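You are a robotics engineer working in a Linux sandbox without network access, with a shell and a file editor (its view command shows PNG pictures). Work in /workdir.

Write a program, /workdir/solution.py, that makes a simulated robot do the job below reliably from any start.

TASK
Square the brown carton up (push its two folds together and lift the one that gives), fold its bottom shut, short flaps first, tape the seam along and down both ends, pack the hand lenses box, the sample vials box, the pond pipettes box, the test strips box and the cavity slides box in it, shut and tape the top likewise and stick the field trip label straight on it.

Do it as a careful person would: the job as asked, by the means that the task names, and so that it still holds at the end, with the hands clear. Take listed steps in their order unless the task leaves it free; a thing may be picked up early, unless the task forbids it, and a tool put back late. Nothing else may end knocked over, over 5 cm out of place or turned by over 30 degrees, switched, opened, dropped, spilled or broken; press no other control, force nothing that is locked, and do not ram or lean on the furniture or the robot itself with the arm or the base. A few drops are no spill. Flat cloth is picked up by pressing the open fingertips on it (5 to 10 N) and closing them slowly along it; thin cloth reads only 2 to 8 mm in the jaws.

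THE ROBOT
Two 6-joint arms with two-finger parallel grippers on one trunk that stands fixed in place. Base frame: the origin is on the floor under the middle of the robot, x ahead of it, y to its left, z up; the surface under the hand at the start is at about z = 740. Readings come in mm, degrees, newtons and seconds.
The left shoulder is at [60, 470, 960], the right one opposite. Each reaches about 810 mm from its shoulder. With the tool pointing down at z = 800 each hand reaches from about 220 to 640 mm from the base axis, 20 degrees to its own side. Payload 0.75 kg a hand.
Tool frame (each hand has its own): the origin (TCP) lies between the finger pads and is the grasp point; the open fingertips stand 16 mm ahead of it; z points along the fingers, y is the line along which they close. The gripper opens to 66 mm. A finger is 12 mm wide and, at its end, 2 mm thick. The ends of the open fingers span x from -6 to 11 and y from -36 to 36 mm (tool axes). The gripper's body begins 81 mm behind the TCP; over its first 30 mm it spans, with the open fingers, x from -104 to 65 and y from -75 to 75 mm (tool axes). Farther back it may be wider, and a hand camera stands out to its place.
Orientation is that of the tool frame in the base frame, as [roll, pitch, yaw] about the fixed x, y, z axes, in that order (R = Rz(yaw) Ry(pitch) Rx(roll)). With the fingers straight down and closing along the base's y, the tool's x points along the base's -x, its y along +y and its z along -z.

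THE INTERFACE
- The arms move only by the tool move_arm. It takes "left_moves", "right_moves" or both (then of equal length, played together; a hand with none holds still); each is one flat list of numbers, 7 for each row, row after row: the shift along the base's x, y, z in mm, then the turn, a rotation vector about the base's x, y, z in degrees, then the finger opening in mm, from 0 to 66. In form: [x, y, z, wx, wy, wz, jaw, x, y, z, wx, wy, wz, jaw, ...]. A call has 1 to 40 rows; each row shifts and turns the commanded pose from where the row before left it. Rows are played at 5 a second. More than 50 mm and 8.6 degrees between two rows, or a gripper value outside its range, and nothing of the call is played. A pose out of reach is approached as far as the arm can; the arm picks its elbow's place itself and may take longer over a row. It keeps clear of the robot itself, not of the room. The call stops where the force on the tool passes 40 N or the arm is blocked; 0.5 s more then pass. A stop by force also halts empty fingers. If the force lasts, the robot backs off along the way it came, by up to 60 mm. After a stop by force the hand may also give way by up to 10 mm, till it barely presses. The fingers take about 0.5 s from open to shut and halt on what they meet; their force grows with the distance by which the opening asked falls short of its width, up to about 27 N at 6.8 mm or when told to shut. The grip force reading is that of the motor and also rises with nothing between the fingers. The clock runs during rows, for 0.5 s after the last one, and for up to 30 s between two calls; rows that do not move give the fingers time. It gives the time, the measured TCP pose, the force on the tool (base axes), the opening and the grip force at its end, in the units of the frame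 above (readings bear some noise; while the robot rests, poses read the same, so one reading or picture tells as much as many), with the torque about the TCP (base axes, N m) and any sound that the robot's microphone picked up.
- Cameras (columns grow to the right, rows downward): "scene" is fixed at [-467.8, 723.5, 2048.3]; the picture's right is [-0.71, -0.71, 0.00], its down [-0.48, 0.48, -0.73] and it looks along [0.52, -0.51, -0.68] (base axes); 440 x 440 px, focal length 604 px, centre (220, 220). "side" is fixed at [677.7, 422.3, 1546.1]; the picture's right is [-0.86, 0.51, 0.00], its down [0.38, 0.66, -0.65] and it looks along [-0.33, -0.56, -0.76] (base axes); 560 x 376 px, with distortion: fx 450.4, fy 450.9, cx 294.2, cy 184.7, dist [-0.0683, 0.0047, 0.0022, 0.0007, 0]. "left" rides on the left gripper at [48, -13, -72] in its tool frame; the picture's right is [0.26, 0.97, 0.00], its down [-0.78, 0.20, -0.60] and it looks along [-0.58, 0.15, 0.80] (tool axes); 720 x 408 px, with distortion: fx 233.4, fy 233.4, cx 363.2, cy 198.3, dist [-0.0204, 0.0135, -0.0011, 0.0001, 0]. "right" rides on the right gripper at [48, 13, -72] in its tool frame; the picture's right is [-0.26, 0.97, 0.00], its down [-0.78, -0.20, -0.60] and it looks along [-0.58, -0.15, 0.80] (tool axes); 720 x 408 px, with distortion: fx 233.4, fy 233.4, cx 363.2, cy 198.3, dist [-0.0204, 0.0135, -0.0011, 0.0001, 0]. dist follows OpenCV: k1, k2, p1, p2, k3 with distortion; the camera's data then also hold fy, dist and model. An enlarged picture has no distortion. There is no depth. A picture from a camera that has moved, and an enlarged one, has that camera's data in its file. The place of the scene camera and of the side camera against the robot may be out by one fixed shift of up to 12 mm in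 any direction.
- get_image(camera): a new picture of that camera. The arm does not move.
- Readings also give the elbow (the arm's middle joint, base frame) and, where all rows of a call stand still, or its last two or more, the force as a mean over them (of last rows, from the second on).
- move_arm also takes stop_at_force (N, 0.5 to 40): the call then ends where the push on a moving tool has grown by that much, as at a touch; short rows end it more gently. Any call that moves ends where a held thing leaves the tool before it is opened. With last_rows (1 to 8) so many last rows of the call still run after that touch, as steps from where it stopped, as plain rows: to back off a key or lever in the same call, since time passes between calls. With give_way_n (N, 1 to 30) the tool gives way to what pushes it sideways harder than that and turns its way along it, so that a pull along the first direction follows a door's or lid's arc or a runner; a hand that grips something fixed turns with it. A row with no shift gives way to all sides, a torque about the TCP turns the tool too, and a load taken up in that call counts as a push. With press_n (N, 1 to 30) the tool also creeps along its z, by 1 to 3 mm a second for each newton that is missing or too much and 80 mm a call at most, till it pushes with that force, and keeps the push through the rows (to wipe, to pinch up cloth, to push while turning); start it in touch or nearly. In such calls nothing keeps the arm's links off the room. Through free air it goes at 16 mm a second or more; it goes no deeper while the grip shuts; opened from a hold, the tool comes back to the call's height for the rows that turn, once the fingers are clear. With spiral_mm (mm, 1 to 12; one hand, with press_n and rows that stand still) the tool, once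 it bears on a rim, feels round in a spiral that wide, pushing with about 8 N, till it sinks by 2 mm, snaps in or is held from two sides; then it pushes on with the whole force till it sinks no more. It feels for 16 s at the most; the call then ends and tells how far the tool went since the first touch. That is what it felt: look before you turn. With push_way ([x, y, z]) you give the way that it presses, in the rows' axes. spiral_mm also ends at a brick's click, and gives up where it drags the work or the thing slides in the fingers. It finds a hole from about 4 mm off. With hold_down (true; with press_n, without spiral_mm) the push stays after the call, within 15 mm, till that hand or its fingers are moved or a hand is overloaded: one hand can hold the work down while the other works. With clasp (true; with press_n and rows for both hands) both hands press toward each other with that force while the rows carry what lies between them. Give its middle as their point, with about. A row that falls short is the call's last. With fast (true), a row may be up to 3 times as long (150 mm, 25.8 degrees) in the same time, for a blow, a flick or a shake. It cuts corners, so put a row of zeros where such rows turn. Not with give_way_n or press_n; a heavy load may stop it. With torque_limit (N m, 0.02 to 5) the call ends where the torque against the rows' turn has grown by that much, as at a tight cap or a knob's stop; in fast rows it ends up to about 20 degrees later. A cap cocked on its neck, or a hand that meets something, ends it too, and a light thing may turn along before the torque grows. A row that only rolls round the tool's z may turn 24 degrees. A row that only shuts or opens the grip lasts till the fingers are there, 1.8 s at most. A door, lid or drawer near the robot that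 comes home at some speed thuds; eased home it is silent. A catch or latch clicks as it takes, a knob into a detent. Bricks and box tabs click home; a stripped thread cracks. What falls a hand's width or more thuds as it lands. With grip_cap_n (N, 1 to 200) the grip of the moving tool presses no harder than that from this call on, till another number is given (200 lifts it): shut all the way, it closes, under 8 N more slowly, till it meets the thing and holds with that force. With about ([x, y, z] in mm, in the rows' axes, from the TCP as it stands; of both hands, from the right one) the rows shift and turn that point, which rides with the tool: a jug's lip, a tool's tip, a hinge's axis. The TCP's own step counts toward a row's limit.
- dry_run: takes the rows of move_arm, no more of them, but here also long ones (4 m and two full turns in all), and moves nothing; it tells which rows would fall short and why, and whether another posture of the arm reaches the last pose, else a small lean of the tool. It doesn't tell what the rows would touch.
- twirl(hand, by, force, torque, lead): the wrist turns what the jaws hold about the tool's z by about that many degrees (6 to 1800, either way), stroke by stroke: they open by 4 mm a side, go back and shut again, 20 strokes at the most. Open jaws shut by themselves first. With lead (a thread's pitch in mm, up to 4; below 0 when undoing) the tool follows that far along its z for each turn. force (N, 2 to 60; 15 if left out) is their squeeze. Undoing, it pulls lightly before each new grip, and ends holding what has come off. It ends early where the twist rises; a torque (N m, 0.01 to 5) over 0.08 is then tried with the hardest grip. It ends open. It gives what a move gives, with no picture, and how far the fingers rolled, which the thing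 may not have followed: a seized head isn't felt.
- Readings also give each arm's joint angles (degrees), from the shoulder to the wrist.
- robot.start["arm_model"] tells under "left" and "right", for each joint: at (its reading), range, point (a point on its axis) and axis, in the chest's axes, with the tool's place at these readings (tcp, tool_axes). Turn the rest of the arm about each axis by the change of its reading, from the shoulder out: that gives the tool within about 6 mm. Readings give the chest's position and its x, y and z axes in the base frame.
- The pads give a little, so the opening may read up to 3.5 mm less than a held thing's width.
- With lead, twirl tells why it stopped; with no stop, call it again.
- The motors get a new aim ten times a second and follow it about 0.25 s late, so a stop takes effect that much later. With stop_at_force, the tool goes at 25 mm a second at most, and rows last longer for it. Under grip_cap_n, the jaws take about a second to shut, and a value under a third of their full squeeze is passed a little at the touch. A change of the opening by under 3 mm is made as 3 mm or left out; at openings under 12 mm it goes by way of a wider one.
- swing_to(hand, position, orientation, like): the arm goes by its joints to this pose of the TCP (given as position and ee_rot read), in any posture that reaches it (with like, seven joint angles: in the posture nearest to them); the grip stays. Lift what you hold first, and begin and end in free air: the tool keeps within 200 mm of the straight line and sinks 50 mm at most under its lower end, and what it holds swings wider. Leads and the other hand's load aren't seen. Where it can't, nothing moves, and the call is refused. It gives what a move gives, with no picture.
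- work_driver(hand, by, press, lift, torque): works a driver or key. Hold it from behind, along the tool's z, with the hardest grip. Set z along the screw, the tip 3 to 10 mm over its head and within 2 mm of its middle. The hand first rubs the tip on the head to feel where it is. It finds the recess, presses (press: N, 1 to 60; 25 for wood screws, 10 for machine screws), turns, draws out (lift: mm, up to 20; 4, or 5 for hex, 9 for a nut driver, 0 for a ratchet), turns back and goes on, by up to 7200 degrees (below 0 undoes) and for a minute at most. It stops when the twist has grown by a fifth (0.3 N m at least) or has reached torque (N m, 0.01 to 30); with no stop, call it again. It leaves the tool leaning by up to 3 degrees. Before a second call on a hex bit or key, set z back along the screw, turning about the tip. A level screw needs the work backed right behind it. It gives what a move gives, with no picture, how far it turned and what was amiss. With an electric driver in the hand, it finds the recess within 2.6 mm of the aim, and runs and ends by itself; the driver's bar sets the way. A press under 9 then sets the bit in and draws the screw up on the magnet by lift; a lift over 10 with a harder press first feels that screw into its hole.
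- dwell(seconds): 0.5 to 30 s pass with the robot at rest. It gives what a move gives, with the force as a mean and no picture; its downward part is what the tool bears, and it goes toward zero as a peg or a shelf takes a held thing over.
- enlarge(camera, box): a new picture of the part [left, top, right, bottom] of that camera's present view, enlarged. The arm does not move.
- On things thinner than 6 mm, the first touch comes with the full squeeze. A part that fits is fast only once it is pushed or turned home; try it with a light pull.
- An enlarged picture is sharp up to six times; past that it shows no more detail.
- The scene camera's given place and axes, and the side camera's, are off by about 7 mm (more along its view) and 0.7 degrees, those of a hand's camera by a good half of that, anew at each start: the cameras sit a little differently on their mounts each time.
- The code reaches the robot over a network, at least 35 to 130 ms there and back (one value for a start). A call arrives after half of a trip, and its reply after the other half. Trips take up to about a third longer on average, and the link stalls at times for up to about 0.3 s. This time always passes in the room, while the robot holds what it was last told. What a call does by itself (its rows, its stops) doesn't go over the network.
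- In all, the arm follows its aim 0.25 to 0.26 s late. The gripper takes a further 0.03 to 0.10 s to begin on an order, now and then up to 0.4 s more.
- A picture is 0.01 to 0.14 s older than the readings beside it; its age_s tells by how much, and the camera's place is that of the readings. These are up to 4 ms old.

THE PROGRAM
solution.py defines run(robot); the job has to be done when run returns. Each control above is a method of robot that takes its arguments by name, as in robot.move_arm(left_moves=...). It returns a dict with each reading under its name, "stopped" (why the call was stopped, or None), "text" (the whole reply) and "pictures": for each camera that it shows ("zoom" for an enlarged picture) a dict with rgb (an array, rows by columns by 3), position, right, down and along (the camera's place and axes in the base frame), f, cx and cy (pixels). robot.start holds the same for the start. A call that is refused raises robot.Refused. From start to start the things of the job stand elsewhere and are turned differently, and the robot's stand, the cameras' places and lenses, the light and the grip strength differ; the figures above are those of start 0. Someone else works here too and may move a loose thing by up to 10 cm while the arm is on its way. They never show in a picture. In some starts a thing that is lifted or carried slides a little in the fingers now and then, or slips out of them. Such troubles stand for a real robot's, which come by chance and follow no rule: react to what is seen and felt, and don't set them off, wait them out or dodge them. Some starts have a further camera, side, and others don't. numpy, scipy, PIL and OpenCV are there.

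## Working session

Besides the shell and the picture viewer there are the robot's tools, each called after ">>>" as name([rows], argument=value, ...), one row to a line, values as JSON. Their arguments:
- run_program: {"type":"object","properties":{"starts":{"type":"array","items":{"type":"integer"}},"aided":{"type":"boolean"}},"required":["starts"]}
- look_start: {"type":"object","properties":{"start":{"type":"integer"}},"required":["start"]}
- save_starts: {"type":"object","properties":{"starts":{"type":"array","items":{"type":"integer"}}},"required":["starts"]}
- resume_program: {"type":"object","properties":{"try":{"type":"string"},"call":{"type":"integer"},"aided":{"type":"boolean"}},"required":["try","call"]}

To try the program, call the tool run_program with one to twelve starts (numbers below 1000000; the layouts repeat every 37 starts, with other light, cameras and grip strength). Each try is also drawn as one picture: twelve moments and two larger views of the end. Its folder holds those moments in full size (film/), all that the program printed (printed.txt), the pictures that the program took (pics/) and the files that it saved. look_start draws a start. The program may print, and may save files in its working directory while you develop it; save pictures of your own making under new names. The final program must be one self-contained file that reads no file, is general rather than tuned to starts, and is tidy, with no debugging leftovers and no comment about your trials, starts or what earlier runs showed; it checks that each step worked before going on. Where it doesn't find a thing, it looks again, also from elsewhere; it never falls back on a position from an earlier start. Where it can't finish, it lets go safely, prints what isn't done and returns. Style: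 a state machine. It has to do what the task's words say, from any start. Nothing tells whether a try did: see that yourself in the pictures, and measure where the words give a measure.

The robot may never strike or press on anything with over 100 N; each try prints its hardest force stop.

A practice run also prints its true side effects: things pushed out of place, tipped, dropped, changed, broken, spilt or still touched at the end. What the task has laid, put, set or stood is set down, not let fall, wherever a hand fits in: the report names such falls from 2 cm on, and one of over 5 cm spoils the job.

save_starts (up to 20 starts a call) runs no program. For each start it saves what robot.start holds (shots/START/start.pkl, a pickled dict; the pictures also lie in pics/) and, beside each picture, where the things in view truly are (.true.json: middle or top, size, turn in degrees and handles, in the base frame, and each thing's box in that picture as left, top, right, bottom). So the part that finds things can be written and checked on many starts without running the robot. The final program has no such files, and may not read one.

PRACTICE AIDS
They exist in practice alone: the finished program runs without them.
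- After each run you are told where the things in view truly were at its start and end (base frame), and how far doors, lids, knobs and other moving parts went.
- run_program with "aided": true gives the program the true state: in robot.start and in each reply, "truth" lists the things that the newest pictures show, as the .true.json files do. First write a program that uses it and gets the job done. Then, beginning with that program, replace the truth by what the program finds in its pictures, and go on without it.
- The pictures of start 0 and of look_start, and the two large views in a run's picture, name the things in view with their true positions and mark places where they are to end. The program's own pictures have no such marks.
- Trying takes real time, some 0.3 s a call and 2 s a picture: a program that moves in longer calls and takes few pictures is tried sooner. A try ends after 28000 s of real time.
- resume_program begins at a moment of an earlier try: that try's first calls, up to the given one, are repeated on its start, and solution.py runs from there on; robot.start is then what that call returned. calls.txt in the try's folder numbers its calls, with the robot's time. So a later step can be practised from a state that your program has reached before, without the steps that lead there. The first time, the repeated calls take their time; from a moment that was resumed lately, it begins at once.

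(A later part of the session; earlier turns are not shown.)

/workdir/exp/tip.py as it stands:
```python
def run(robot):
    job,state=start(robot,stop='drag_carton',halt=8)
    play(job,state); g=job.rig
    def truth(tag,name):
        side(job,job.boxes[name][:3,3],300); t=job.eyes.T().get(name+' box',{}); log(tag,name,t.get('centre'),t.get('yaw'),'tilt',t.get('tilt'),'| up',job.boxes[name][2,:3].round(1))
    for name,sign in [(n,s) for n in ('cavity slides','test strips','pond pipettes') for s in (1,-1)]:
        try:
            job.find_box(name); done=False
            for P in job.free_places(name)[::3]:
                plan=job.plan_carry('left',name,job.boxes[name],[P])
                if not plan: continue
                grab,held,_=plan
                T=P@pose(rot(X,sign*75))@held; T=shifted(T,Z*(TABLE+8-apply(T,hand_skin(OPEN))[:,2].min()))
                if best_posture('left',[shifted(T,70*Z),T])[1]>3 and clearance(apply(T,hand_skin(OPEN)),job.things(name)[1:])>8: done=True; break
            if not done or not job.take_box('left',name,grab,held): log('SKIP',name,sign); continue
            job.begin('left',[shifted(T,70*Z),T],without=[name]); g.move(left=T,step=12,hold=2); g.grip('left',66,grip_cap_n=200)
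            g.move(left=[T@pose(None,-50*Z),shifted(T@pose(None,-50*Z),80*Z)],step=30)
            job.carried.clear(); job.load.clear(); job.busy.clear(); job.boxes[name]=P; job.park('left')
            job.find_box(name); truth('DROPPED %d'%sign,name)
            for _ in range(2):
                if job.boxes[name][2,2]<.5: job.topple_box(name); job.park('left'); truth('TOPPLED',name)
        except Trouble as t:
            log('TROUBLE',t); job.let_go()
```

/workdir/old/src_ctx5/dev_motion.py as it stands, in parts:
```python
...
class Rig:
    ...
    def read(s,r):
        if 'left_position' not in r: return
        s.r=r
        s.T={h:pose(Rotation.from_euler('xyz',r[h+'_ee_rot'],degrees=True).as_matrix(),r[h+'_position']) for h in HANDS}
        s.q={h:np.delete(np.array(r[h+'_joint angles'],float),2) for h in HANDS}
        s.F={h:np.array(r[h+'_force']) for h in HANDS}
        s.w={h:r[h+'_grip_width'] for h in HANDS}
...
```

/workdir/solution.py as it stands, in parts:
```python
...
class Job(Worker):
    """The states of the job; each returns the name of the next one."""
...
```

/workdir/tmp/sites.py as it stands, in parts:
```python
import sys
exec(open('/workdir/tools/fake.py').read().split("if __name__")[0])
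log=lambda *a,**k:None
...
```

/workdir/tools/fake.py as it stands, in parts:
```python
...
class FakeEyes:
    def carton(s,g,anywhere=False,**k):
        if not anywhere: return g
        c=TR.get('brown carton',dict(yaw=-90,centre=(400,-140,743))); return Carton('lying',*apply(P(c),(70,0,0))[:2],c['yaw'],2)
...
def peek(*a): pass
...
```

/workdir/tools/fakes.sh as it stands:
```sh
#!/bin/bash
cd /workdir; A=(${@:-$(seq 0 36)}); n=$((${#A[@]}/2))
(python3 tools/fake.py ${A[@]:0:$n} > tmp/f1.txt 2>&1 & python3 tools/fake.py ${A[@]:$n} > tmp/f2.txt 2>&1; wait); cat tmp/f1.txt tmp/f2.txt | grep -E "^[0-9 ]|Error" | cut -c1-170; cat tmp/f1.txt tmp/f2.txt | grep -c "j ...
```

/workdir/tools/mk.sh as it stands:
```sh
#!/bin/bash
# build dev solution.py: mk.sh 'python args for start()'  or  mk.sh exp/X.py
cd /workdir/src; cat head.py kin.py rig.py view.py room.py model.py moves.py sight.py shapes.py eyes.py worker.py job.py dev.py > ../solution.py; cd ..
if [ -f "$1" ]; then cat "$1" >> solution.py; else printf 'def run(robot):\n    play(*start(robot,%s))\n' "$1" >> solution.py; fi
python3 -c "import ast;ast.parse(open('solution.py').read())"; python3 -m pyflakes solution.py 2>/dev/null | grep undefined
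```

>>> run_program(starts=[7419,7414], aided=true)

```text
start 7419: the program ran to its end; ended at 258 s after 185 calls; force stops 0; side effects: none; picture: runs/158_start7419/film.png
truly, at the start (base frame, mm): brown carton middle [332.0, -103.0, 743.0], turned -108.0 degrees; hand lenses box middle [250.0, 277.0, 756.0], turned 117.0 degrees; brown carton inside top [294.0, -91.0, 815.0], turned -108.0 degrees; sample vials box middle [545.0, 250.0, 757.0], turned -128.0 degrees; pond pipettes box middle [590.0, 98.0, 754.0], turned -54.0 degrees; test strips box middle [400.0, 270.0, 753.0], turned -83.0 degrees; cavity slides box middle [350.0, 138.0, 751.0], turned -76.0 degrees; field trip label middle [548.0, -58.0, 815.0], turned -90.0 degrees; brown carton left wall middle [342.0, -70.0, 750.0], turned to 2.0 degrees (shut 90.0, open 0.0); brown carton left top flap middle [416.0, -94.0, 750.0], turned to 0.0 degrees (shut 90.0, open 0.0); brown carton left bottom flap middle [269.0, -46.0, 750.0], turned to 0.0 degrees (shut 90.0, open 0.0); brown carton front top flap middle [409.0, -128.0, 743.0], turned to 0.0 degrees (shut 90.0, open 0.0); brown carton front bottom flap middle [254.0, -79.0, 743.0], turned to 0.0 degrees (shut 90.0, open 0.0); brown carton back wall middle [289.0, -237.0, 752.0], turned to 178.0 degrees (shut 90.0, open 0.0); brown carton back top flap middle [366.0, -261.0, 752.0], turned to 0.0 degrees (shut 90.0, open 0.0); brown carton back bottom flap middle [212.0, -212.0, 752.0], turned to 0.0 degrees (shut 90.0, open 0.0)
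truly, at the end (base frame, mm): brown carton middle [332.0, -103.0, 743.0], turned -108.0 degrees; hand lenses box middle [250.0, 277.0, 756.0], turned 117.0 degrees; brown carton inside top [294.0, -91.0, 815.0], turned -108.0 degrees; sample vials box middle [545.0, 250.0, 757.0], turned -128.0 degrees; pond pipettes box middle [393.0, 378.0, 754.0], turned 166.0 degrees; test strips box middle [446.0, 206.0, 753.0], turned 144.0 degrees; cavity slides box middle [426.0, 321.0, 751.0], turned -14.0 degrees; field trip label middle [548.0, -58.0, 815.0], turned -90.0 degrees; red tape gun middle [397.0, -496.0, 769.0], turned 11.0 degrees; brown carton right top flap middle [352.0, -294.0, 746.0], turned to -0.0 degrees (shut 90.0, open 0.0); brown carton right wall middle [278.0, -270.0, 746.0], turned to 2.0 degrees (shut 90.0, open 0.0); brown carton back top flap middle [366.0, -261.0, 752.0], turned to 0.0 degrees (shut 90.0, open 0.0); brown carton back wall middle [289.0, -237.0, 752.0], turned to 178.0 degrees (shut 90.0, open 0.0); brown carton back bottom flap middle [212.0, -212.0, 752.0], turned to 0.0 degrees (shut 90.0, open 0.0)
truly, parts that move: brown carton left wall turns from 90 (shut) to 0 (open) degrees: 2 at the start, 2 to 2 on the way, 2 at the end; brown carton left top flap turns from 90 (shut) to 0 (open) degrees: 0 at the start, 0 to 0 on the way, 0 at the end; brown carton left bottom flap turns from 90 (shut) to 0 (open) degrees: 0 at the start, 0 to 0 on the way, 0 at the end; brown carton front top flap turns from 90 (shut) to 0 (open) degrees: 0 at the start, 0 to 0 on the way, 0 at the end; brown carton front bottom flap turns from 90 (shut) to 0 (open) degrees: 0 at the start, 0 to 0 on the way, 0 at the end; brown carton back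 wall turns from 90 (shut) to 0 (open) degrees: 178 at the start, 178 to 178 on the way, 178 at the end; brown carton back top flap turns from 90 (shut) to 0 (open) degrees: 0 at the start, 0 to 0 on the way, 0 at the end; brown carton back bottom flap turns from 90 (shut) to 0 (open) degrees: 0 at the start, 0 to 0 on the way, 0 at the end

start 7414: the program ran to its end; ended at 295 s after 221 calls; force stops 0; side effects: none; picture: runs/158_start7414/film.png
truly, at the start (base frame, mm): brown carton middle [336.0, -183.0, 743.0], turned -87.0 degrees; hand lenses box middle [561.0, 188.0, 756.0], turned 69.0 degrees; brown carton inside top [297.0, -185.0, 815.0], turned -87.0 degrees; sample vials box middle [441.0, 94.0, 757.0], turned -130.0 degrees; pond pipettes box middle [420.0, 205.0, 754.0], turned -37.0 degrees; test strips box middle [276.0, 224.0, 753.0], turned 71.0 degrees; cavity slides box middle [327.0, 83.0, 751.0], turned -161.0 degrees; field trip label middle [647.0, -103.0, 815.0], turned -77.0 degrees; brown carton left wall middle [334.0, -148.0, 750.0], turned to 2.0 degrees (shut 90.0, open 0.0); brown carton left bottom flap middle [257.0, -153.0, 750.0], turned to 0.0 degrees (shut 90.0, open 0.0); brown carton front bottom flap middle [255.0, -188.0, 743.0], turned to 0.0 degrees (shut 90.0, open 0.0); brown carton left top flap middle [411.0, -143.0, 750.0], turned to 0.0 degrees (shut 90.0, open 0.0); brown carton front top flap middle [417.0, -178.0, 743.0], turned to 0.0 degrees (shut 90.0, open 0.0); brown carton back wall middle [345.0, -323.0, 752.0], turned to 178.0 degrees (shut 90.0, open 0.0); brown carton back bottom flap middle [264.0, -328.0, 752.0], turned to 0.0 degrees (shut 90.0, open 0.0);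 brown carton back top flap middle [426.0, -318.0, 752.0], turned to 0.0 degrees (shut 90.0, open 0.0)
truly, at the end (base frame, mm): hand lenses box middle [561.0, 188.0, 756.0], turned 69.0 degrees; brown carton inside top [297.0, -185.0, 815.0], turned -87.0 degrees; sample vials box middle [490.0, 307.0, 757.0], turned 159.0 degrees; pond pipettes box middle [419.0, 199.0, 754.0], turned 143.0 degrees; test strips box middle [320.0, 370.0, 753.0], turned -25.0 degrees; cavity slides box middle [257.0, 336.0, 751.0], turned 147.0 degrees; field trip label middle [647.0, -103.0, 815.0], turned -77.0 degrees; brown carton right wall middle [347.0, -358.0, 746.0], turned to 2.0 degrees (shut 90.0, open 0.0); red tape gun middle [476.0, -544.0, 769.0], turned 1.0 degrees; brown carton back bottom flap middle [264.0, -328.0, 752.0], turned to 0.0 degrees (shut 90.0, open 0.0); brown carton back wall middle [345.0, -323.0, 752.0], turned to 178.0 degrees (shut 90.0, open 0.0); brown carton back top flap middle [426.0, -318.0, 752.0], turned to 0.0 degrees (shut 90.0, open 0.0)
truly, parts that move: brown carton left wall turns from 90 (shut) to 0 (open) degrees: 2 at the start, 2 to 2 on the way, 2 at the end; brown carton left bottom flap turns from 90 (shut) to 0 (open) degrees: 0 at the start, 0 to 0 on the way, 0 at the end; brown carton front bottom flap turns from 90 (shut) to 0 (open) degrees: 0 at the start, 0 to 0 on the way, 0 at the end; brown carton left top flap turns from 90 (shut) to 0 (open) degrees: 0 at the start, 0 to 0 on the way, 0 at the end; brown carton front top flap turns from 90 (shut) to 0 (open) degrees: 0 at the start, 0 to 0 on the way, 0 at the end; brown carton back wall turns from 90 (shut) to 0 (open) degrees: 178 at the start, 178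 to 178 on the way, 178 at the end; brown carton back bottom flap turns from 90 (shut) to 0 (open) degrees: 0 at the start, 0 to 0 on the way, 0 at the end; brown carton back top flap turns from 90 (shut) to 0 (open) degrees: 0 at the start, 0 to 0 on the way, 0 at the end
clear_site: the cavity slides box is not in the jaws
```

```bash
cd /workdir && grep -h "DROPPED\|TOPPLED\|SKIP\|TROUBLE" runs/158_start7419/log.txt runs/158_start7414/log.txt | cut -c1-130; grep -B8 -A3 "!! TROUBLE" runs/158_start7414/log.txt | cut -c1-160; sed -n '40,$p' tools/fake.py | cut -c1-200
```

```text
DROPPED 1 cavity slides None None tilt None | up [0. 0. 1.]
DROPPED -1 cavity slides [436.  318.2 751. ] -14.53 tilt 0 | up [0. 0. 1.]
DROPPED 1 test strips [417.9 201.3 753. ] -38.53 tilt 0 | up [0. 0. 1.]
DROPPED -1 test strips [454.9 203.  753. ] 143.47 tilt 0 | up [0. 0. 1.]
DROPPED 1 pond pipettes [482.5 375.7 754. ] 167.47 tilt 0 | up [0. 0. 1.]
SKIP pond pipettes -1
!! TROUBLE clear_site 46 the cavity slides box is not in the jaws
DROPPED 1 cavity slides [259.8 337.4 751. ] 147.13 tilt 180 | up [0. 0. 1.]
SKIP cavity slides -1
DROPPED 1 test strips [370.7 370.7 753. ] 168.13 tilt 0 | up [0. 0. 1.]
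DROPPED -1 test strips [322.7 371.5 753. ] -24.87 tilt 0 | up [0. 0. 1.]
DROPPED 1 pond pipettes [422.  242.8 754. ] -32.87 tilt 0 | up [0. 0. 1.]
DROPPED -1 pond pipettes [422.1 200.8 754. ] 143.13 tilt 0 | up [0. 0. 1.]
   field trip l #32 LRLRLR 625 0.55 d0.6 [ 650.2 -100.2  817.5  -76.2] | err [3.2 2.8 2.5 0.8] 
   mat [ 405.  -201.9    0.3  741. ] 2416 0.78 [375, 458, 704, 707, 857, 2415, 2416, 2416, 2416]
   gauge 0.13 [4.  1.6 0. ]
   fixed scene [ -8.5   7.9  -7.7   3.8 -13.8   5. ] 706 0.93 [2.  3.5 1.  2.5 1.1 2.3]
   fixed side [ 5.1 14.1 -7.6 13.1 -4.1 -1.1] 1030 0.93 [2.4 3.3 1.3 2.8 2.2 2.6]
== clear_site 38 t0
   cavity slide #42 Lscsi 50 0.66 d0.9 [ 331.1   84.3  751.  -160.4] | err [-10.2 -48.3   0.   -0.6] 
   pick cavity slides [-0.7  0.4 -1.8]
!! TROUBLE clear_site 46 the cavity slides box is not in the jaws
   PEEK 47 Bb=0 Fb=0 Ft=0 Lb=0 Lt=0 Lw=2 Rw=2
== take_stock 47 t0
   C #54 scsi 288 0.94 d1.3 ly [ 345.1 -251.1  -86.4    2.8] [0 0 0 0] | err [ 0.4  0.3 -0.1  0.8] [0 0 0 0] 
    def __getattr__(s,n): return lambda *a,**k:None
def peek(*a): pass
trace_gun=peek_label=peek_box=peek
def failed(job,state,t): print(START,'TROUBLE',state,t); raise Stop
def mark(job,state):
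    if V or min(m[0] for m in ROB.m.values())<0 or min(m[1] for m in ROB.m.values())<0: print(START,getattr(job,'prev',''),{h:np.round(m) for h,m in ROB.m.items()},'t%.0f'%ROB.t)
    ROB.reset(); job.prev=state
    if not state.startswith('tape_') and state!='put_gun_back': ROB.w=2.3
EDGES_=json.load(open('/workdir/tools/edges.json')) if os.path.exists('/workdir/tools/edges.json') else {}; EDGES_={int(k):v for k,v in EDGES_.items()}
if __name__=='__main__':
    for START in map(int,sys.argv[1:]):
        TR=truth(START); ROB=Fake(); JOB=Job(Rig(ROB),FakeEyes())
        try: JOB.run()
        except Stop: pass
```

```bash
cd /workdir && sed -i 's/sign\*75/sign*64/; s/TABLE+8-apply/TABLE+3-apply/; s/g.move(left=\[T@pose(None,-50\*Z),shifted(T@pose(None,-50\*Z),80\*Z)\],step=30)/g.move(left=T@pose(None,-50*Z),step=4); g.move(left=shifted(T@pose(None,-50*Z),80*Z))/' exp/tip.py && python3 - <<'EOF'
s=open('/workdir/tools/fake.py').read()
s=s.replace("def peek(*a): pass\n","def peek(*a): pass\n_rf=Job.raise_fold\nJob.raise_fold=lambda s,h:(_rf(s,h),(s.carton.foot,)*2)[1]\n",1)
open('/workdir/tools/fake.py','w').write(s)
EOF
tools/mk.sh exp/tip.py; grep -c "sign\*64" solution.py
```

```text
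1
```

>>> run_program(starts=[7419,7414], aided=true)

```text
start 7419: the program ran to its end; ended at 347 s after 259 calls; force stops 0; side effects: none; picture: runs/159_start7419/film.png
truly, at the start (base frame, mm): brown carton middle [332.0, -103.0, 743.0], turned -108.0 degrees; hand lenses box middle [250.0, 277.0, 756.0], turned 117.0 degrees; brown carton inside top [294.0, -91.0, 815.0], turned -108.0 degrees; sample vials box middle [545.0, 250.0, 757.0], turned -128.0 degrees; pond pipettes box middle [590.0, 98.0, 754.0], turned -54.0 degrees; test strips box middle [400.0, 270.0, 753.0], turned -83.0 degrees; cavity slides box middle [350.0, 138.0, 751.0], turned -76.0 degrees; field trip label middle [548.0, -58.0, 815.0], turned -90.0 degrees; brown carton left wall middle [342.0, -70.0, 750.0], turned to 2.0 degrees (shut 90.0, open 0.0); brown carton left top flap middle [416.0, -94.0, 750.0], turned to 0.0 degrees (shut 90.0, open 0.0); brown carton left bottom flap middle [269.0, -46.0, 750.0], turned to 0.0 degrees (shut 90.0, open 0.0); brown carton front top flap middle [409.0, -128.0, 743.0], turned to 0.0 degrees (shut 90.0, open 0.0); brown carton front bottom flap middle [254.0, -79.0, 743.0], turned to 0.0 degrees (shut 90.0, open 0.0); brown carton back wall middle [289.0, -237.0, 752.0], turned to 178.0 degrees (shut 90.0, open 0.0); brown carton back top flap middle [366.0, -261.0, 752.0], turned to 0.0 degrees (shut 90.0, open 0.0); brown carton back bottom flap middle [212.0, -212.0, 752.0], turned to 0.0 degrees (shut 90.0, open 0.0)
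truly, at the end (base frame, mm): brown carton middle [332.0, -103.0, 743.0], turned -108.0 degrees; hand lenses box middle [250.0, 277.0, 756.0], turned 117.0 degrees; brown carton inside top [294.0, -91.0, 815.0], turned -108.0 degrees; sample vials box middle [545.0, 250.0, 757.0], turned -128.0 degrees; pond pipettes box middle [308.0, 379.0, 754.0], turned -17.0 degrees; test strips box middle [387.0, 177.0, 753.0], turned -38.0 degrees; cavity slides box middle [474.0, 345.0, 751.0], turned -14.0 degrees; field trip label middle [548.0, -58.0, 815.0], turned -90.0 degrees; red tape gun middle [397.0, -496.0, 769.0], turned 11.0 degrees; brown carton right top flap middle [352.0, -294.0, 746.0], turned to -0.0 degrees (shut 90.0, open 0.0); brown carton right wall middle [278.0, -270.0, 746.0], turned to 2.0 degrees (shut 90.0, open 0.0); brown carton back top flap middle [366.0, -261.0, 752.0], turned to 0.0 degrees (shut 90.0, open 0.0); brown carton back wall middle [289.0, -237.0, 752.0], turned to 178.0 degrees (shut 90.0, open 0.0); brown carton back bottom flap middle [212.0, -212.0, 752.0], turned to 0.0 degrees (shut 90.0, open 0.0)
truly, parts that move: brown carton left wall turns from 90 (shut) to 0 (open) degrees: 2 at the start, 2 to 2 on the way, 2 at the end; brown carton left top flap turns from 90 (shut) to 0 (open) degrees: 0 at the start, 0 to 0 on the way, 0 at the end; brown carton left bottom flap turns from 90 (shut) to 0 (open) degrees: 0 at the start, 0 to 0 on the way, 0 at the end; brown carton front top flap turns from 90 (shut) to 0 (open) degrees: 0 at the start, 0 to 0 on the way, 0 at the end; brown carton front bottom flap turns from 90 (shut) to 0 (open) degrees: 0 at the start, 0 to 0 on the way, 0 at the end; brown carton back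 wall turns from 90 (shut) to 0 (open) degrees: 178 at the start, 178 to 178 on the way, 178 at the end; brown carton back top flap turns from 90 (shut) to 0 (open) degrees: 0 at the start, 0 to 0 on the way, 0 at the end; brown carton back bottom flap turns from 90 (shut) to 0 (open) degrees: 0 at the start, 0 to 0 on the way, 0 at the end

start 7414: the program ran to its end; ended at 292 s after 204 calls; force stops 0; side effects: none; picture: runs/159_start7414/film.png
truly, at the start (base frame, mm): brown carton middle [336.0, -183.0, 743.0], turned -87.0 degrees; hand lenses box middle [561.0, 188.0, 756.0], turned 69.0 degrees; brown carton inside top [297.0, -185.0, 815.0], turned -87.0 degrees; sample vials box middle [441.0, 94.0, 757.0], turned -130.0 degrees; pond pipettes box middle [420.0, 205.0, 754.0], turned -37.0 degrees; test strips box middle [276.0, 224.0, 753.0], turned 71.0 degrees; cavity slides box middle [327.0, 83.0, 751.0], turned -161.0 degrees; field trip label middle [647.0, -103.0, 815.0], turned -77.0 degrees; brown carton left wall middle [334.0, -148.0, 750.0], turned to 2.0 degrees (shut 90.0, open 0.0); brown carton left bottom flap middle [257.0, -153.0, 750.0], turned to 0.0 degrees (shut 90.0, open 0.0); brown carton front bottom flap middle [255.0, -188.0, 743.0], turned to 0.0 degrees (shut 90.0, open 0.0); brown carton left top flap middle [411.0, -143.0, 750.0], turned to 0.0 degrees (shut 90.0, open 0.0); brown carton front top flap middle [417.0, -178.0, 743.0], turned to 0.0 degrees (shut 90.0, open 0.0); brown carton back wall middle [345.0, -323.0, 752.0], turned to 178.0 degrees (shut 90.0, open 0.0); brown carton back bottom flap middle [264.0, -328.0, 752.0], turned to 0.0 degrees (shut 90.0, open 0.0);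 brown carton back top flap middle [426.0, -318.0, 752.0], turned to 0.0 degrees (shut 90.0, open 0.0)
truly, at the end (base frame, mm): hand lenses box middle [561.0, 188.0, 756.0], turned 69.0 degrees; brown carton inside top [297.0, -185.0, 815.0], turned -87.0 degrees; sample vials box middle [490.0, 308.0, 757.0], turned 159.0 degrees; pond pipettes box middle [460.0, 244.0, 754.0], turned 149.0 degrees; test strips box middle [325.0, 373.0, 753.0], turned -17.0 degrees; cavity slides box middle [323.0, 302.0, 751.0], turned -32.0 degrees; field trip label middle [647.0, -103.0, 815.0], turned -77.0 degrees; brown carton right wall middle [347.0, -358.0, 746.0], turned to 2.0 degrees (shut 90.0, open 0.0); red tape gun middle [476.0, -544.0, 769.0], turned 1.0 degrees; brown carton back bottom flap middle [264.0, -328.0, 752.0], turned to 0.0 degrees (shut 90.0, open 0.0); brown carton back wall middle [345.0, -323.0, 752.0], turned to 178.0 degrees (shut 90.0, open 0.0); brown carton back top flap middle [426.0, -318.0, 752.0], turned to 0.0 degrees (shut 90.0, open 0.0)
truly, parts that move: brown carton left wall turns from 90 (shut) to 0 (open) degrees: 2 at the start, 2 to 2 on the way, 2 at the end; brown carton left bottom flap turns from 90 (shut) to 0 (open) degrees: 0 at the start, 0 to 0 on the way, 0 at the end; brown carton front bottom flap turns from 90 (shut) to 0 (open) degrees: 0 at the start, 0 to 0 on the way, 0 at the end; brown carton left top flap turns from 90 (shut) to 0 (open) degrees: 0 at the start, 0 to 0 on the way, 0 at the end; brown carton front top flap turns from 90 (shut) to 0 (open) degrees: 0 at the start, 0 to 0 on the way, 0 at the end; brown carton back wall turns from 90 (shut) to 0 (open) degrees: 178 at the start, 178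 to 178 on the way, 178 at the end; brown carton back bottom flap turns from 90 (shut) to 0 (open) degrees: 0 at the start, 0 to 0 on the way, 0 at the end; brown carton back top flap turns from 90 (shut) to 0 (open) degrees: 0 at the start, 0 to 0 on the way, 0 at the end
```

```bash
cd /workdir && grep -h "DROPPED\|TOPPLED\|SKIP\|TROUBLE" runs/159_*/log.txt; cat exp/tip.py
```

```text
DROPPED 1 cavity slides [289.8 340.2 751. ] 153.14 tilt 0 | up [0. 0. 1.]
DROPPED -1 cavity slides [325.8 303.3 751. ] -31.86 tilt 0 | up [0. 0. 1.]
DROPPED 1 test strips [369.7 372.4 753. ] 166.14 tilt 0 | up [0. 0. 1.]
DROPPED -1 test strips [327.7 374.3 753. ] -16.86 tilt 0 | up [0. 0. 1.]
DROPPED 1 pond pipettes [426.1 203.5 754. ] -39.86 tilt 0 | up [0. 0. 1.]
DROPPED -1 pond pipettes [463.  245.6 754. ] 149.14 tilt 0 | up [0. 0. 1.]
DROPPED 1 cavity slides [450.4 413.9 756. ] 168.46 tilt 90 | up [0. 1. 0.]
TOPPLED cavity slides [447.2 385.9 751. ] 169.46 tilt 0 | up [0. 0. 1.]
DROPPED -1 cavity slides [482.7 338.6 751. ] -16.54 tilt 0 | up [0. 0. 1.]
DROPPED 1 test strips [420.4 203.1 753. ] -39.54 tilt 0 | up [0. 0. 1.]
DROPPED -1 test strips [396.2 174.4 753. ] -38.54 tilt 0 | up [0. 0. 1.]
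DROPPED 1 pond pipettes [377.6 329.6 759. ] 151.46 tilt 90 | up [0. 1. 0.]
TOPPLED pond pipettes [363.4 301.7 754. ] 153.46 tilt 0 | up [0. 0. 1.]
DROPPED -1 pond pipettes [319.1 377.1 754. ] -17.54 tilt 0 | up [0. 0. 1.]
def run(robot):
    job,state=start(robot,stop='drag_carton',halt=8)
    play(job,state); g=job.rig
    def truth(tag,name):
        side(job,job.boxes[name][:3,3],300); t=job.eyes.T().get(name+' box',{}); log(tag,name,t.get('centre'),t.get('yaw'),'tilt',t.get('tilt'),'| up',job.boxes[name][2,:3].round(1))
    for name,sign in [(n,s) for n in ('cavity slides','test strips','pond pipettes') for s in (1,-1)]:
        try:
            job.find_box(name); done=False
            for P in job.free_places(name)[::3]:
                plan=job.plan_carry('left',name,job.boxes[name],[P])
                if not plan: continue
                grab,held,_=plan
                T=P@pose(rot(X,sign*64))@held; T=shifted(T,Z*(TABLE+3-apply(T,hand_skin(OPEN))[:,2].min()))
                if best_posture('left',[shifted(T,70*Z),T])[1]>3 and clearance(apply(T,hand_skin(OPEN)),job.things(name)[1:])>8: done=True; break
            if not done or not job.take_box('left',name,grab,held): log('SKIP',name,sign); continue
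            job.begin('left',[shifted(T,70*Z),T],without=[name]); g.move(left=T,step=12,hold=2); g.grip('left',66,grip_cap_n=200)
            g.move(left=T@pose(None,-50*Z),step=4); g.move(left=shifted(T@pose(None,-50*Z),80*Z))
            job.carried.clear(); job.load.clear(); job.busy.clear(); job.boxes[name]=P; job.park('left')
            job.find_box(name); truth('DROPPED %d'%sign,name)
            for _ in range(2):
                if job.boxes[name][2,2]<.5: job.topple_box(name); job.park('left'); truth('TOPPLED',name)
        except Trouble as t:
            log('TROUBLE',t); job.let_go()
```

```bash
cd /workdir && diff -r old/src_ctx18a src | head -300
```

```text
diff -r old/src_ctx18a/dev.py src/dev.py
69,70c69,70
<     def box(s,name,guess,hiding):
<         T=super().box(name,guess,hiding); return s.lv(name+' box',T,s.q('box',name,guess,hiding),180)
---
>     def box(s,name,guess,hiding,flat=False):
>         T=super().box(name,guess,hiding,flat); return s.lv(name+' box',T,s.q('box',name,guess,hiding),180)
diff -r old/src_ctx18a/eyes.py src/eyes.py
105c105,106
<     def box(self, name, guess, hiding):
---
>     def box(self, name, guess, hiding, flat=False):
>         """The pose of a box; with flat, it is taken to lie flat unless it has left the place guessed."""
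106a108,111
>             if flat:
>                 fit = fit_striped(self.seen, name, BOXES[name], guess, hiding, trust=3.0)
>                 if gap(fit.pose, guess)[0] < 14:
>                     yield fit
diff -r old/src_ctx18a/job.py src/job.py
6a7
> FOLD_HEIGHTS = (3.5, 4.5), (3.0, 5.3), (3.5, 3.7)
118,119c119
<         for _ in itertools.islice((T for T in lookouts("right", point) if self.look_out("right", T)), 2):
<             self.eyes.glance(point, 640, keep=True)
---
>         self.look_round("right", point, 640, 2)
215c215
<         for _ in range(6):
---
>         for _ in range(9):
239,240c239,242
<     def open_carton(self):
<         """Pushes the two folds together, lifts the one that gives and bends it past square."""
---
>     def raise_fold(self, heights):
>         """Sets a fingertip against each fold, so high over the mat, pushes them together and lifts the right one a little.
> 
>         Gives the carton's foot frame as each hand has felt it, or None if the fold does not give."""
242d243
<         left_end, right_end = -LONG / 2, LONG / 2 + SHORT
244d244
<         tips = {"left": FINGERTIP, "right": FINGERTIP - Y * OPEN / 2}
246,247c246,247
<         def tip(hand):
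<             return apply(rig.arms[hand].pose, tips[hand])
---
>         def tips():
>             return np.array([apply(rig.arms[hand].pose, CHISEL_TIP[hand]) for hand in HANDS])
250c250
<             return np.linalg.norm(tip("left") - tip("right"))
---
>             return np.linalg.norm(np.subtract(*tips()))
252,253c252,253
<         self.begin("right", [chisel("right", F, right_end + 14, 45)] + [raised_fold(F, a) for a in (0, 45, 90, 135)], OPEN)
<         self.begin("left", [chisel("left", F, left_end - 14, z) for z in (45, 0)], SHUT)
---
>         self.begin("right", [chisel("right", F, RIGHT_FOLD + 14, 45)] + [raised_fold(F, a) for a in (0, 45, 90, 135)], OPEN)
>         self.begin("left", [chisel("left", F, LEFT_FOLD - 14, z) for z in (45, 0)], SHUT)
256,257c256,257
<         rig.move(left=chisel("left", F, left_end - 14, 8), right=chisel("right", F, right_end + 14, 8), step=15)
<         rig.move(left=chisel("left", F, left_end - 14, 0, -6 * Z), right=chisel("right", F, right_end + 14, 0, -6 * Z),
---
>         rig.move(left=chisel("left", F, LEFT_FOLD - 14, 8), right=chisel("right", F, RIGHT_FOLD + 14, 8), step=15)
>         rig.move(left=chisel("left", F, LEFT_FOLD - 14, 0, -6 * Z), right=chisel("right", F, RIGHT_FOLD + 14, 1, -6 * Z),
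259,261c259,260
<         heights = ((1.5, 4.5), (1.0, 4.5), (1.5, 4.0), (1.0, 5.0))[self.tries["open_carton", 0] % 4]
<         FL, FR = (shifted(F, Z * (tip(hand)[2] - MAT + height)) for hand, height in zip(HANDS, heights))
<         rig.move(left=[chisel("left", FL, left_end - 12, 3), chisel("left", FL, left_end - 6, 0)],
---
>         FL, FR = (shifted(F, Z * z) for z in tips()[:, 2] - MAT + heights)
>         rig.move(left=[chisel("left", FL, LEFT_FOLD - 12, 3), chisel("left", FL, LEFT_FOLD - 6, 0)],
264c263
<         rig.move(left=chisel("left", FL, left_end + 1, 0, X * 6), right=raised_fold(FR, ajar, 6, off=-1), step=3, hold=1)
---
>         rig.move(left=chisel("left", FL, LEFT_FOLD + 1, 0, X * 6), right=raised_fold(FR, ajar, 6, off=-1), step=3, hold=1)
267,276c266,294
<         caught = span() > LONG + SHORT - 12
<         log("   span", flat, span(), end="")  # dev
<         if caught:
<             rig.move(left=chisel("left", FL, left_end, 0, X * 20), right=raised_fold(FR, ajar + 12, 20), step=4, hold=1)
<             rig.move(right=[raised_fold(FR, a, 20) for a in (20 + ajar / 2, 28)], step=8, hold=1)
<         log("", flat - span(), FL[2, 3] - MAT, FR[2, 3] - MAT)  # dev
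<         if not (caught and 5 < flat - span() < 24):
<             rig.move(left=chisel("left", FL, left_end - 10, 3), right=raised_fold(FR, 15, off=10), step=6)
<             raise Trouble("the fold did not give")
<         rig.move(left=[chisel("left", FL, left_end, 0, X * 12)] * 4,
---
>         log("   span", heights, flat, span(), end="")  # dev
>         if span() > RIGHT_FOLD - LEFT_FOLD - 12:
>             rig.move(left=chisel("left", FL, LEFT_FOLD, 0, X * 20), right=raised_fold(FR, ajar + 15, 20), step=4, hold=1)
>             log("", flat - span(), end="")  # dev
>             if 1.8 < flat - span() < 12 + ajar / 2:
>                 rig.move(right=raised_fold(FR, ajar / 2 + 28, 20), step=8, hold=1)
>                 log("", flat - span(), FL[2, 3] - MAT, FR[2, 3] - MAT)  # dev
>                 if 5 < flat - span() < 24:
>                     return FL, FR
>             rig.move(left=chisel("left", FL, LEFT_FOLD, 0, X * 5), right=raised_fold(FR, ajar + 3, 5), step=8)
>         log(" no")  # dev
>         rig.move(left=[chisel("left", FL, LEFT_FOLD - 40, z) for z in (1, 45)],
>                  right=[raised_fold(FR, ajar + 4, off=25), chisel("right", FR, RIGHT_FOLD + 25, 60)], step=10)
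>         return None
> 
>     def open_carton(self):
>         """Pushes the two folds together, lifts the one that gives and bends it past square."""
>         rig = self.rig
>         for heights in FOLD_HEIGHTS:
>             frames = self.raise_fold(heights)
>             if frames:
>                 break
>             self.find_carton(self.carton, self.carton.opened(8.0), opening=15.0)
>             if gap(self.carton.foot, self.carton.but(**self.site("lying")).foot)[0] > 30:
>                 raise Trouble("the fold has not given, and the carton has moved")
>         else:
>             raise Trouble("the fold does not give")
>         FL, FR = frames
>         rig.move(left=[chisel("left", FL, LEFT_FOLD, 0, X * 12)] * 4,
279,280c297,298
<         self.carton = self.carton.but(opening=85.0, x=F[0, 3], y=F[1, 3])
<         rig.move(left=[chisel("left", FL, left_end - 20, 5), chisel("left", FL, left_end - 120, 130)])
---
>         self.carton = self.carton.but(opening=85.0, x=FL[0, 3], y=FL[1, 3])
>         rig.move(left=[chisel("left", FL, LEFT_FOLD - 20, 5), chisel("left", FL, LEFT_FOLD - 120, 130)])
418c436
<         self.find_box(name)
---
>         self.find_box(name, flat=True)
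517,519c535,543
<         """Takes a box that stands on a long side by its upper edge, and tips it over onto its bottom."""
<         rig, size, others = self.rig, BOXES[name][[0, 2, 1]], self.things(name)[1:]
<         S = self.boxes[name] @ pose(rot(X, 90))
---
>         """Looks from several sides whether a box stands on a long side; if so, tips it over onto its bottom."""
>         rig, size, others, point = self.rig, BOXES[name][[0, 2, 1]], self.things(name)[1:], self.boxes[name][:3, 3]
>         self.eyes.glance(point, 260)
>         self.look_round("left" if point[1] > -60 else "right", point, 260, 3)
>         self.find_box(name, fresh=False)
>         T = self.boxes[name]
>         if T[2, 2] > 0.5:
>             return
>         S = pose(frame(Z, x=np.cross(T[:3, 2], Z)), T[:3, 3])
553c577
<                     self.find_box(name)
---
>                     self.find_box(name, flat=True)
diff -r old/src_ctx18a/moves.py src/moves.py
3a4,5
> LEFT_FOLD, RIGHT_FOLD = -LONG / 2, LONG / 2 + SHORT
> CHISEL_TIP = {"left": FINGERTIP, "right": FINGERTIP - Y * OPEN / 2}
18c20
<     axes, tip = (aimed(0, 55, -90), FINGERTIP) if hand == "left" else (aimed(180, 55, 90), FINGERTIP - Y * OPEN / 2)
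---
>     axes, tip = aimed(0, 55, -90) if hand == "left" else aimed(180, 55, 90), CHISEL_TIP[hand]
diff -r old/src_ctx18a/worker.py src/worker.py
72a73,77
>     def look_round(self, hand, point, size, count):
>         """Adds pictures of a ball from so many sides to those last seen."""
>         for _ in itertools.islice((T for T in lookouts(hand, point) if self.look_out(hand, T)), count):
>             self.eyes.glance(point, size, keep=True)
> 
115c120
<     def find_box(self, name, fresh=True):
---
>     def find_box(self, name, fresh=True, flat=False):
119c124
<         self.boxes[name] = self.find(name + " box", lambda: self.eyes.box(name, guess, hiding), point, 260, fresh)
---
>         self.boxes[name] = self.find(name + " box", lambda: self.eyes.box(name, guess, hiding, flat), point, 260, fresh)
```

```bash
cd /workdir && tools/fakes.sh 2>&1 | tail -5; tools/mk.sh "halt=14,peek=1"; wc solution.py; cat tools/final.sh; cat tools/ends.py
```

```text
7 pulled hand lenses [491.9  90.5]
37
  2937  18432 151429 solution.py
#!/bin/bash
# clean build
cd /workdir/src; cat head.py kin.py rig.py view.py room.py model.py moves.py sight.py shapes.py eyes.py worker.py job.py main.py | grep -v '# dev$' > ../solution.py; cd ..
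python3 -c "import ast;ast.parse(open('solution.py').read())"; python3 -m pyflakes solution.py; wc -l solution.py
# ends.py RUNGLOB : for runs of the clean build: the hand pictures of each tape check, and the last fixed picture -> tmp/a.png
import sys,glob,json,numpy as np,cv2
from PIL import Image
rows=[]
for run in sorted(glob.glob('/workdir/runs/'+sys.argv[1]),key=lambda r:int(r.split('start')[-1])):
    found=[]
    for f in sorted(glob.glob(run+'/pics/*_right.json')+glob.glob(run+'/pics/*_left.json'),key=lambda f:int(f.split('/')[-1].split('_')[0])):
        d=json.load(open(f)); d=d.get('camera',d) if isinstance(d.get('camera'),dict) else d; a,p=np.array(d['along']),np.array(d['position']); s=1 if '_right' in f else -1
        if s*a[1]>.75 and -.4<a[2]<.05 and 850<p[2]<1010 and d['down'][2]>.8: found.append((int(f.split('/')[-1].split('_')[0]),s,f[:-4]+'png'))
    pairs=[(l,r) for l,r in zip(found,found[1:]) if l[1]<0<r[1] and r[0]-l[0]<4]
    for l,r in pairs:
        ims=[]
        for n,s,f in (l,r):
            im=np.array(Image.open(f).convert('RGB'))[::-1,::-1][190:408,215:505].astype(float)
            im=np.clip(255*(im/255)**.75,0,255).astype('uint8').copy(); cv2.putText(im,f"{run.split('start')[-1]} #{n}",(2,12),0,.45,(0,255,0)); ims.append(im)
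        rows.append(np.hstack(ims))
print(len(rows))
while len(rows)%2: rows.append(rows[0]*0)
Image.fromarray(np.vstack([np.hstack(rows[i:i+2]) for i in range(0,len(rows),2)])).save('/workdir/tmp/a.png')
```

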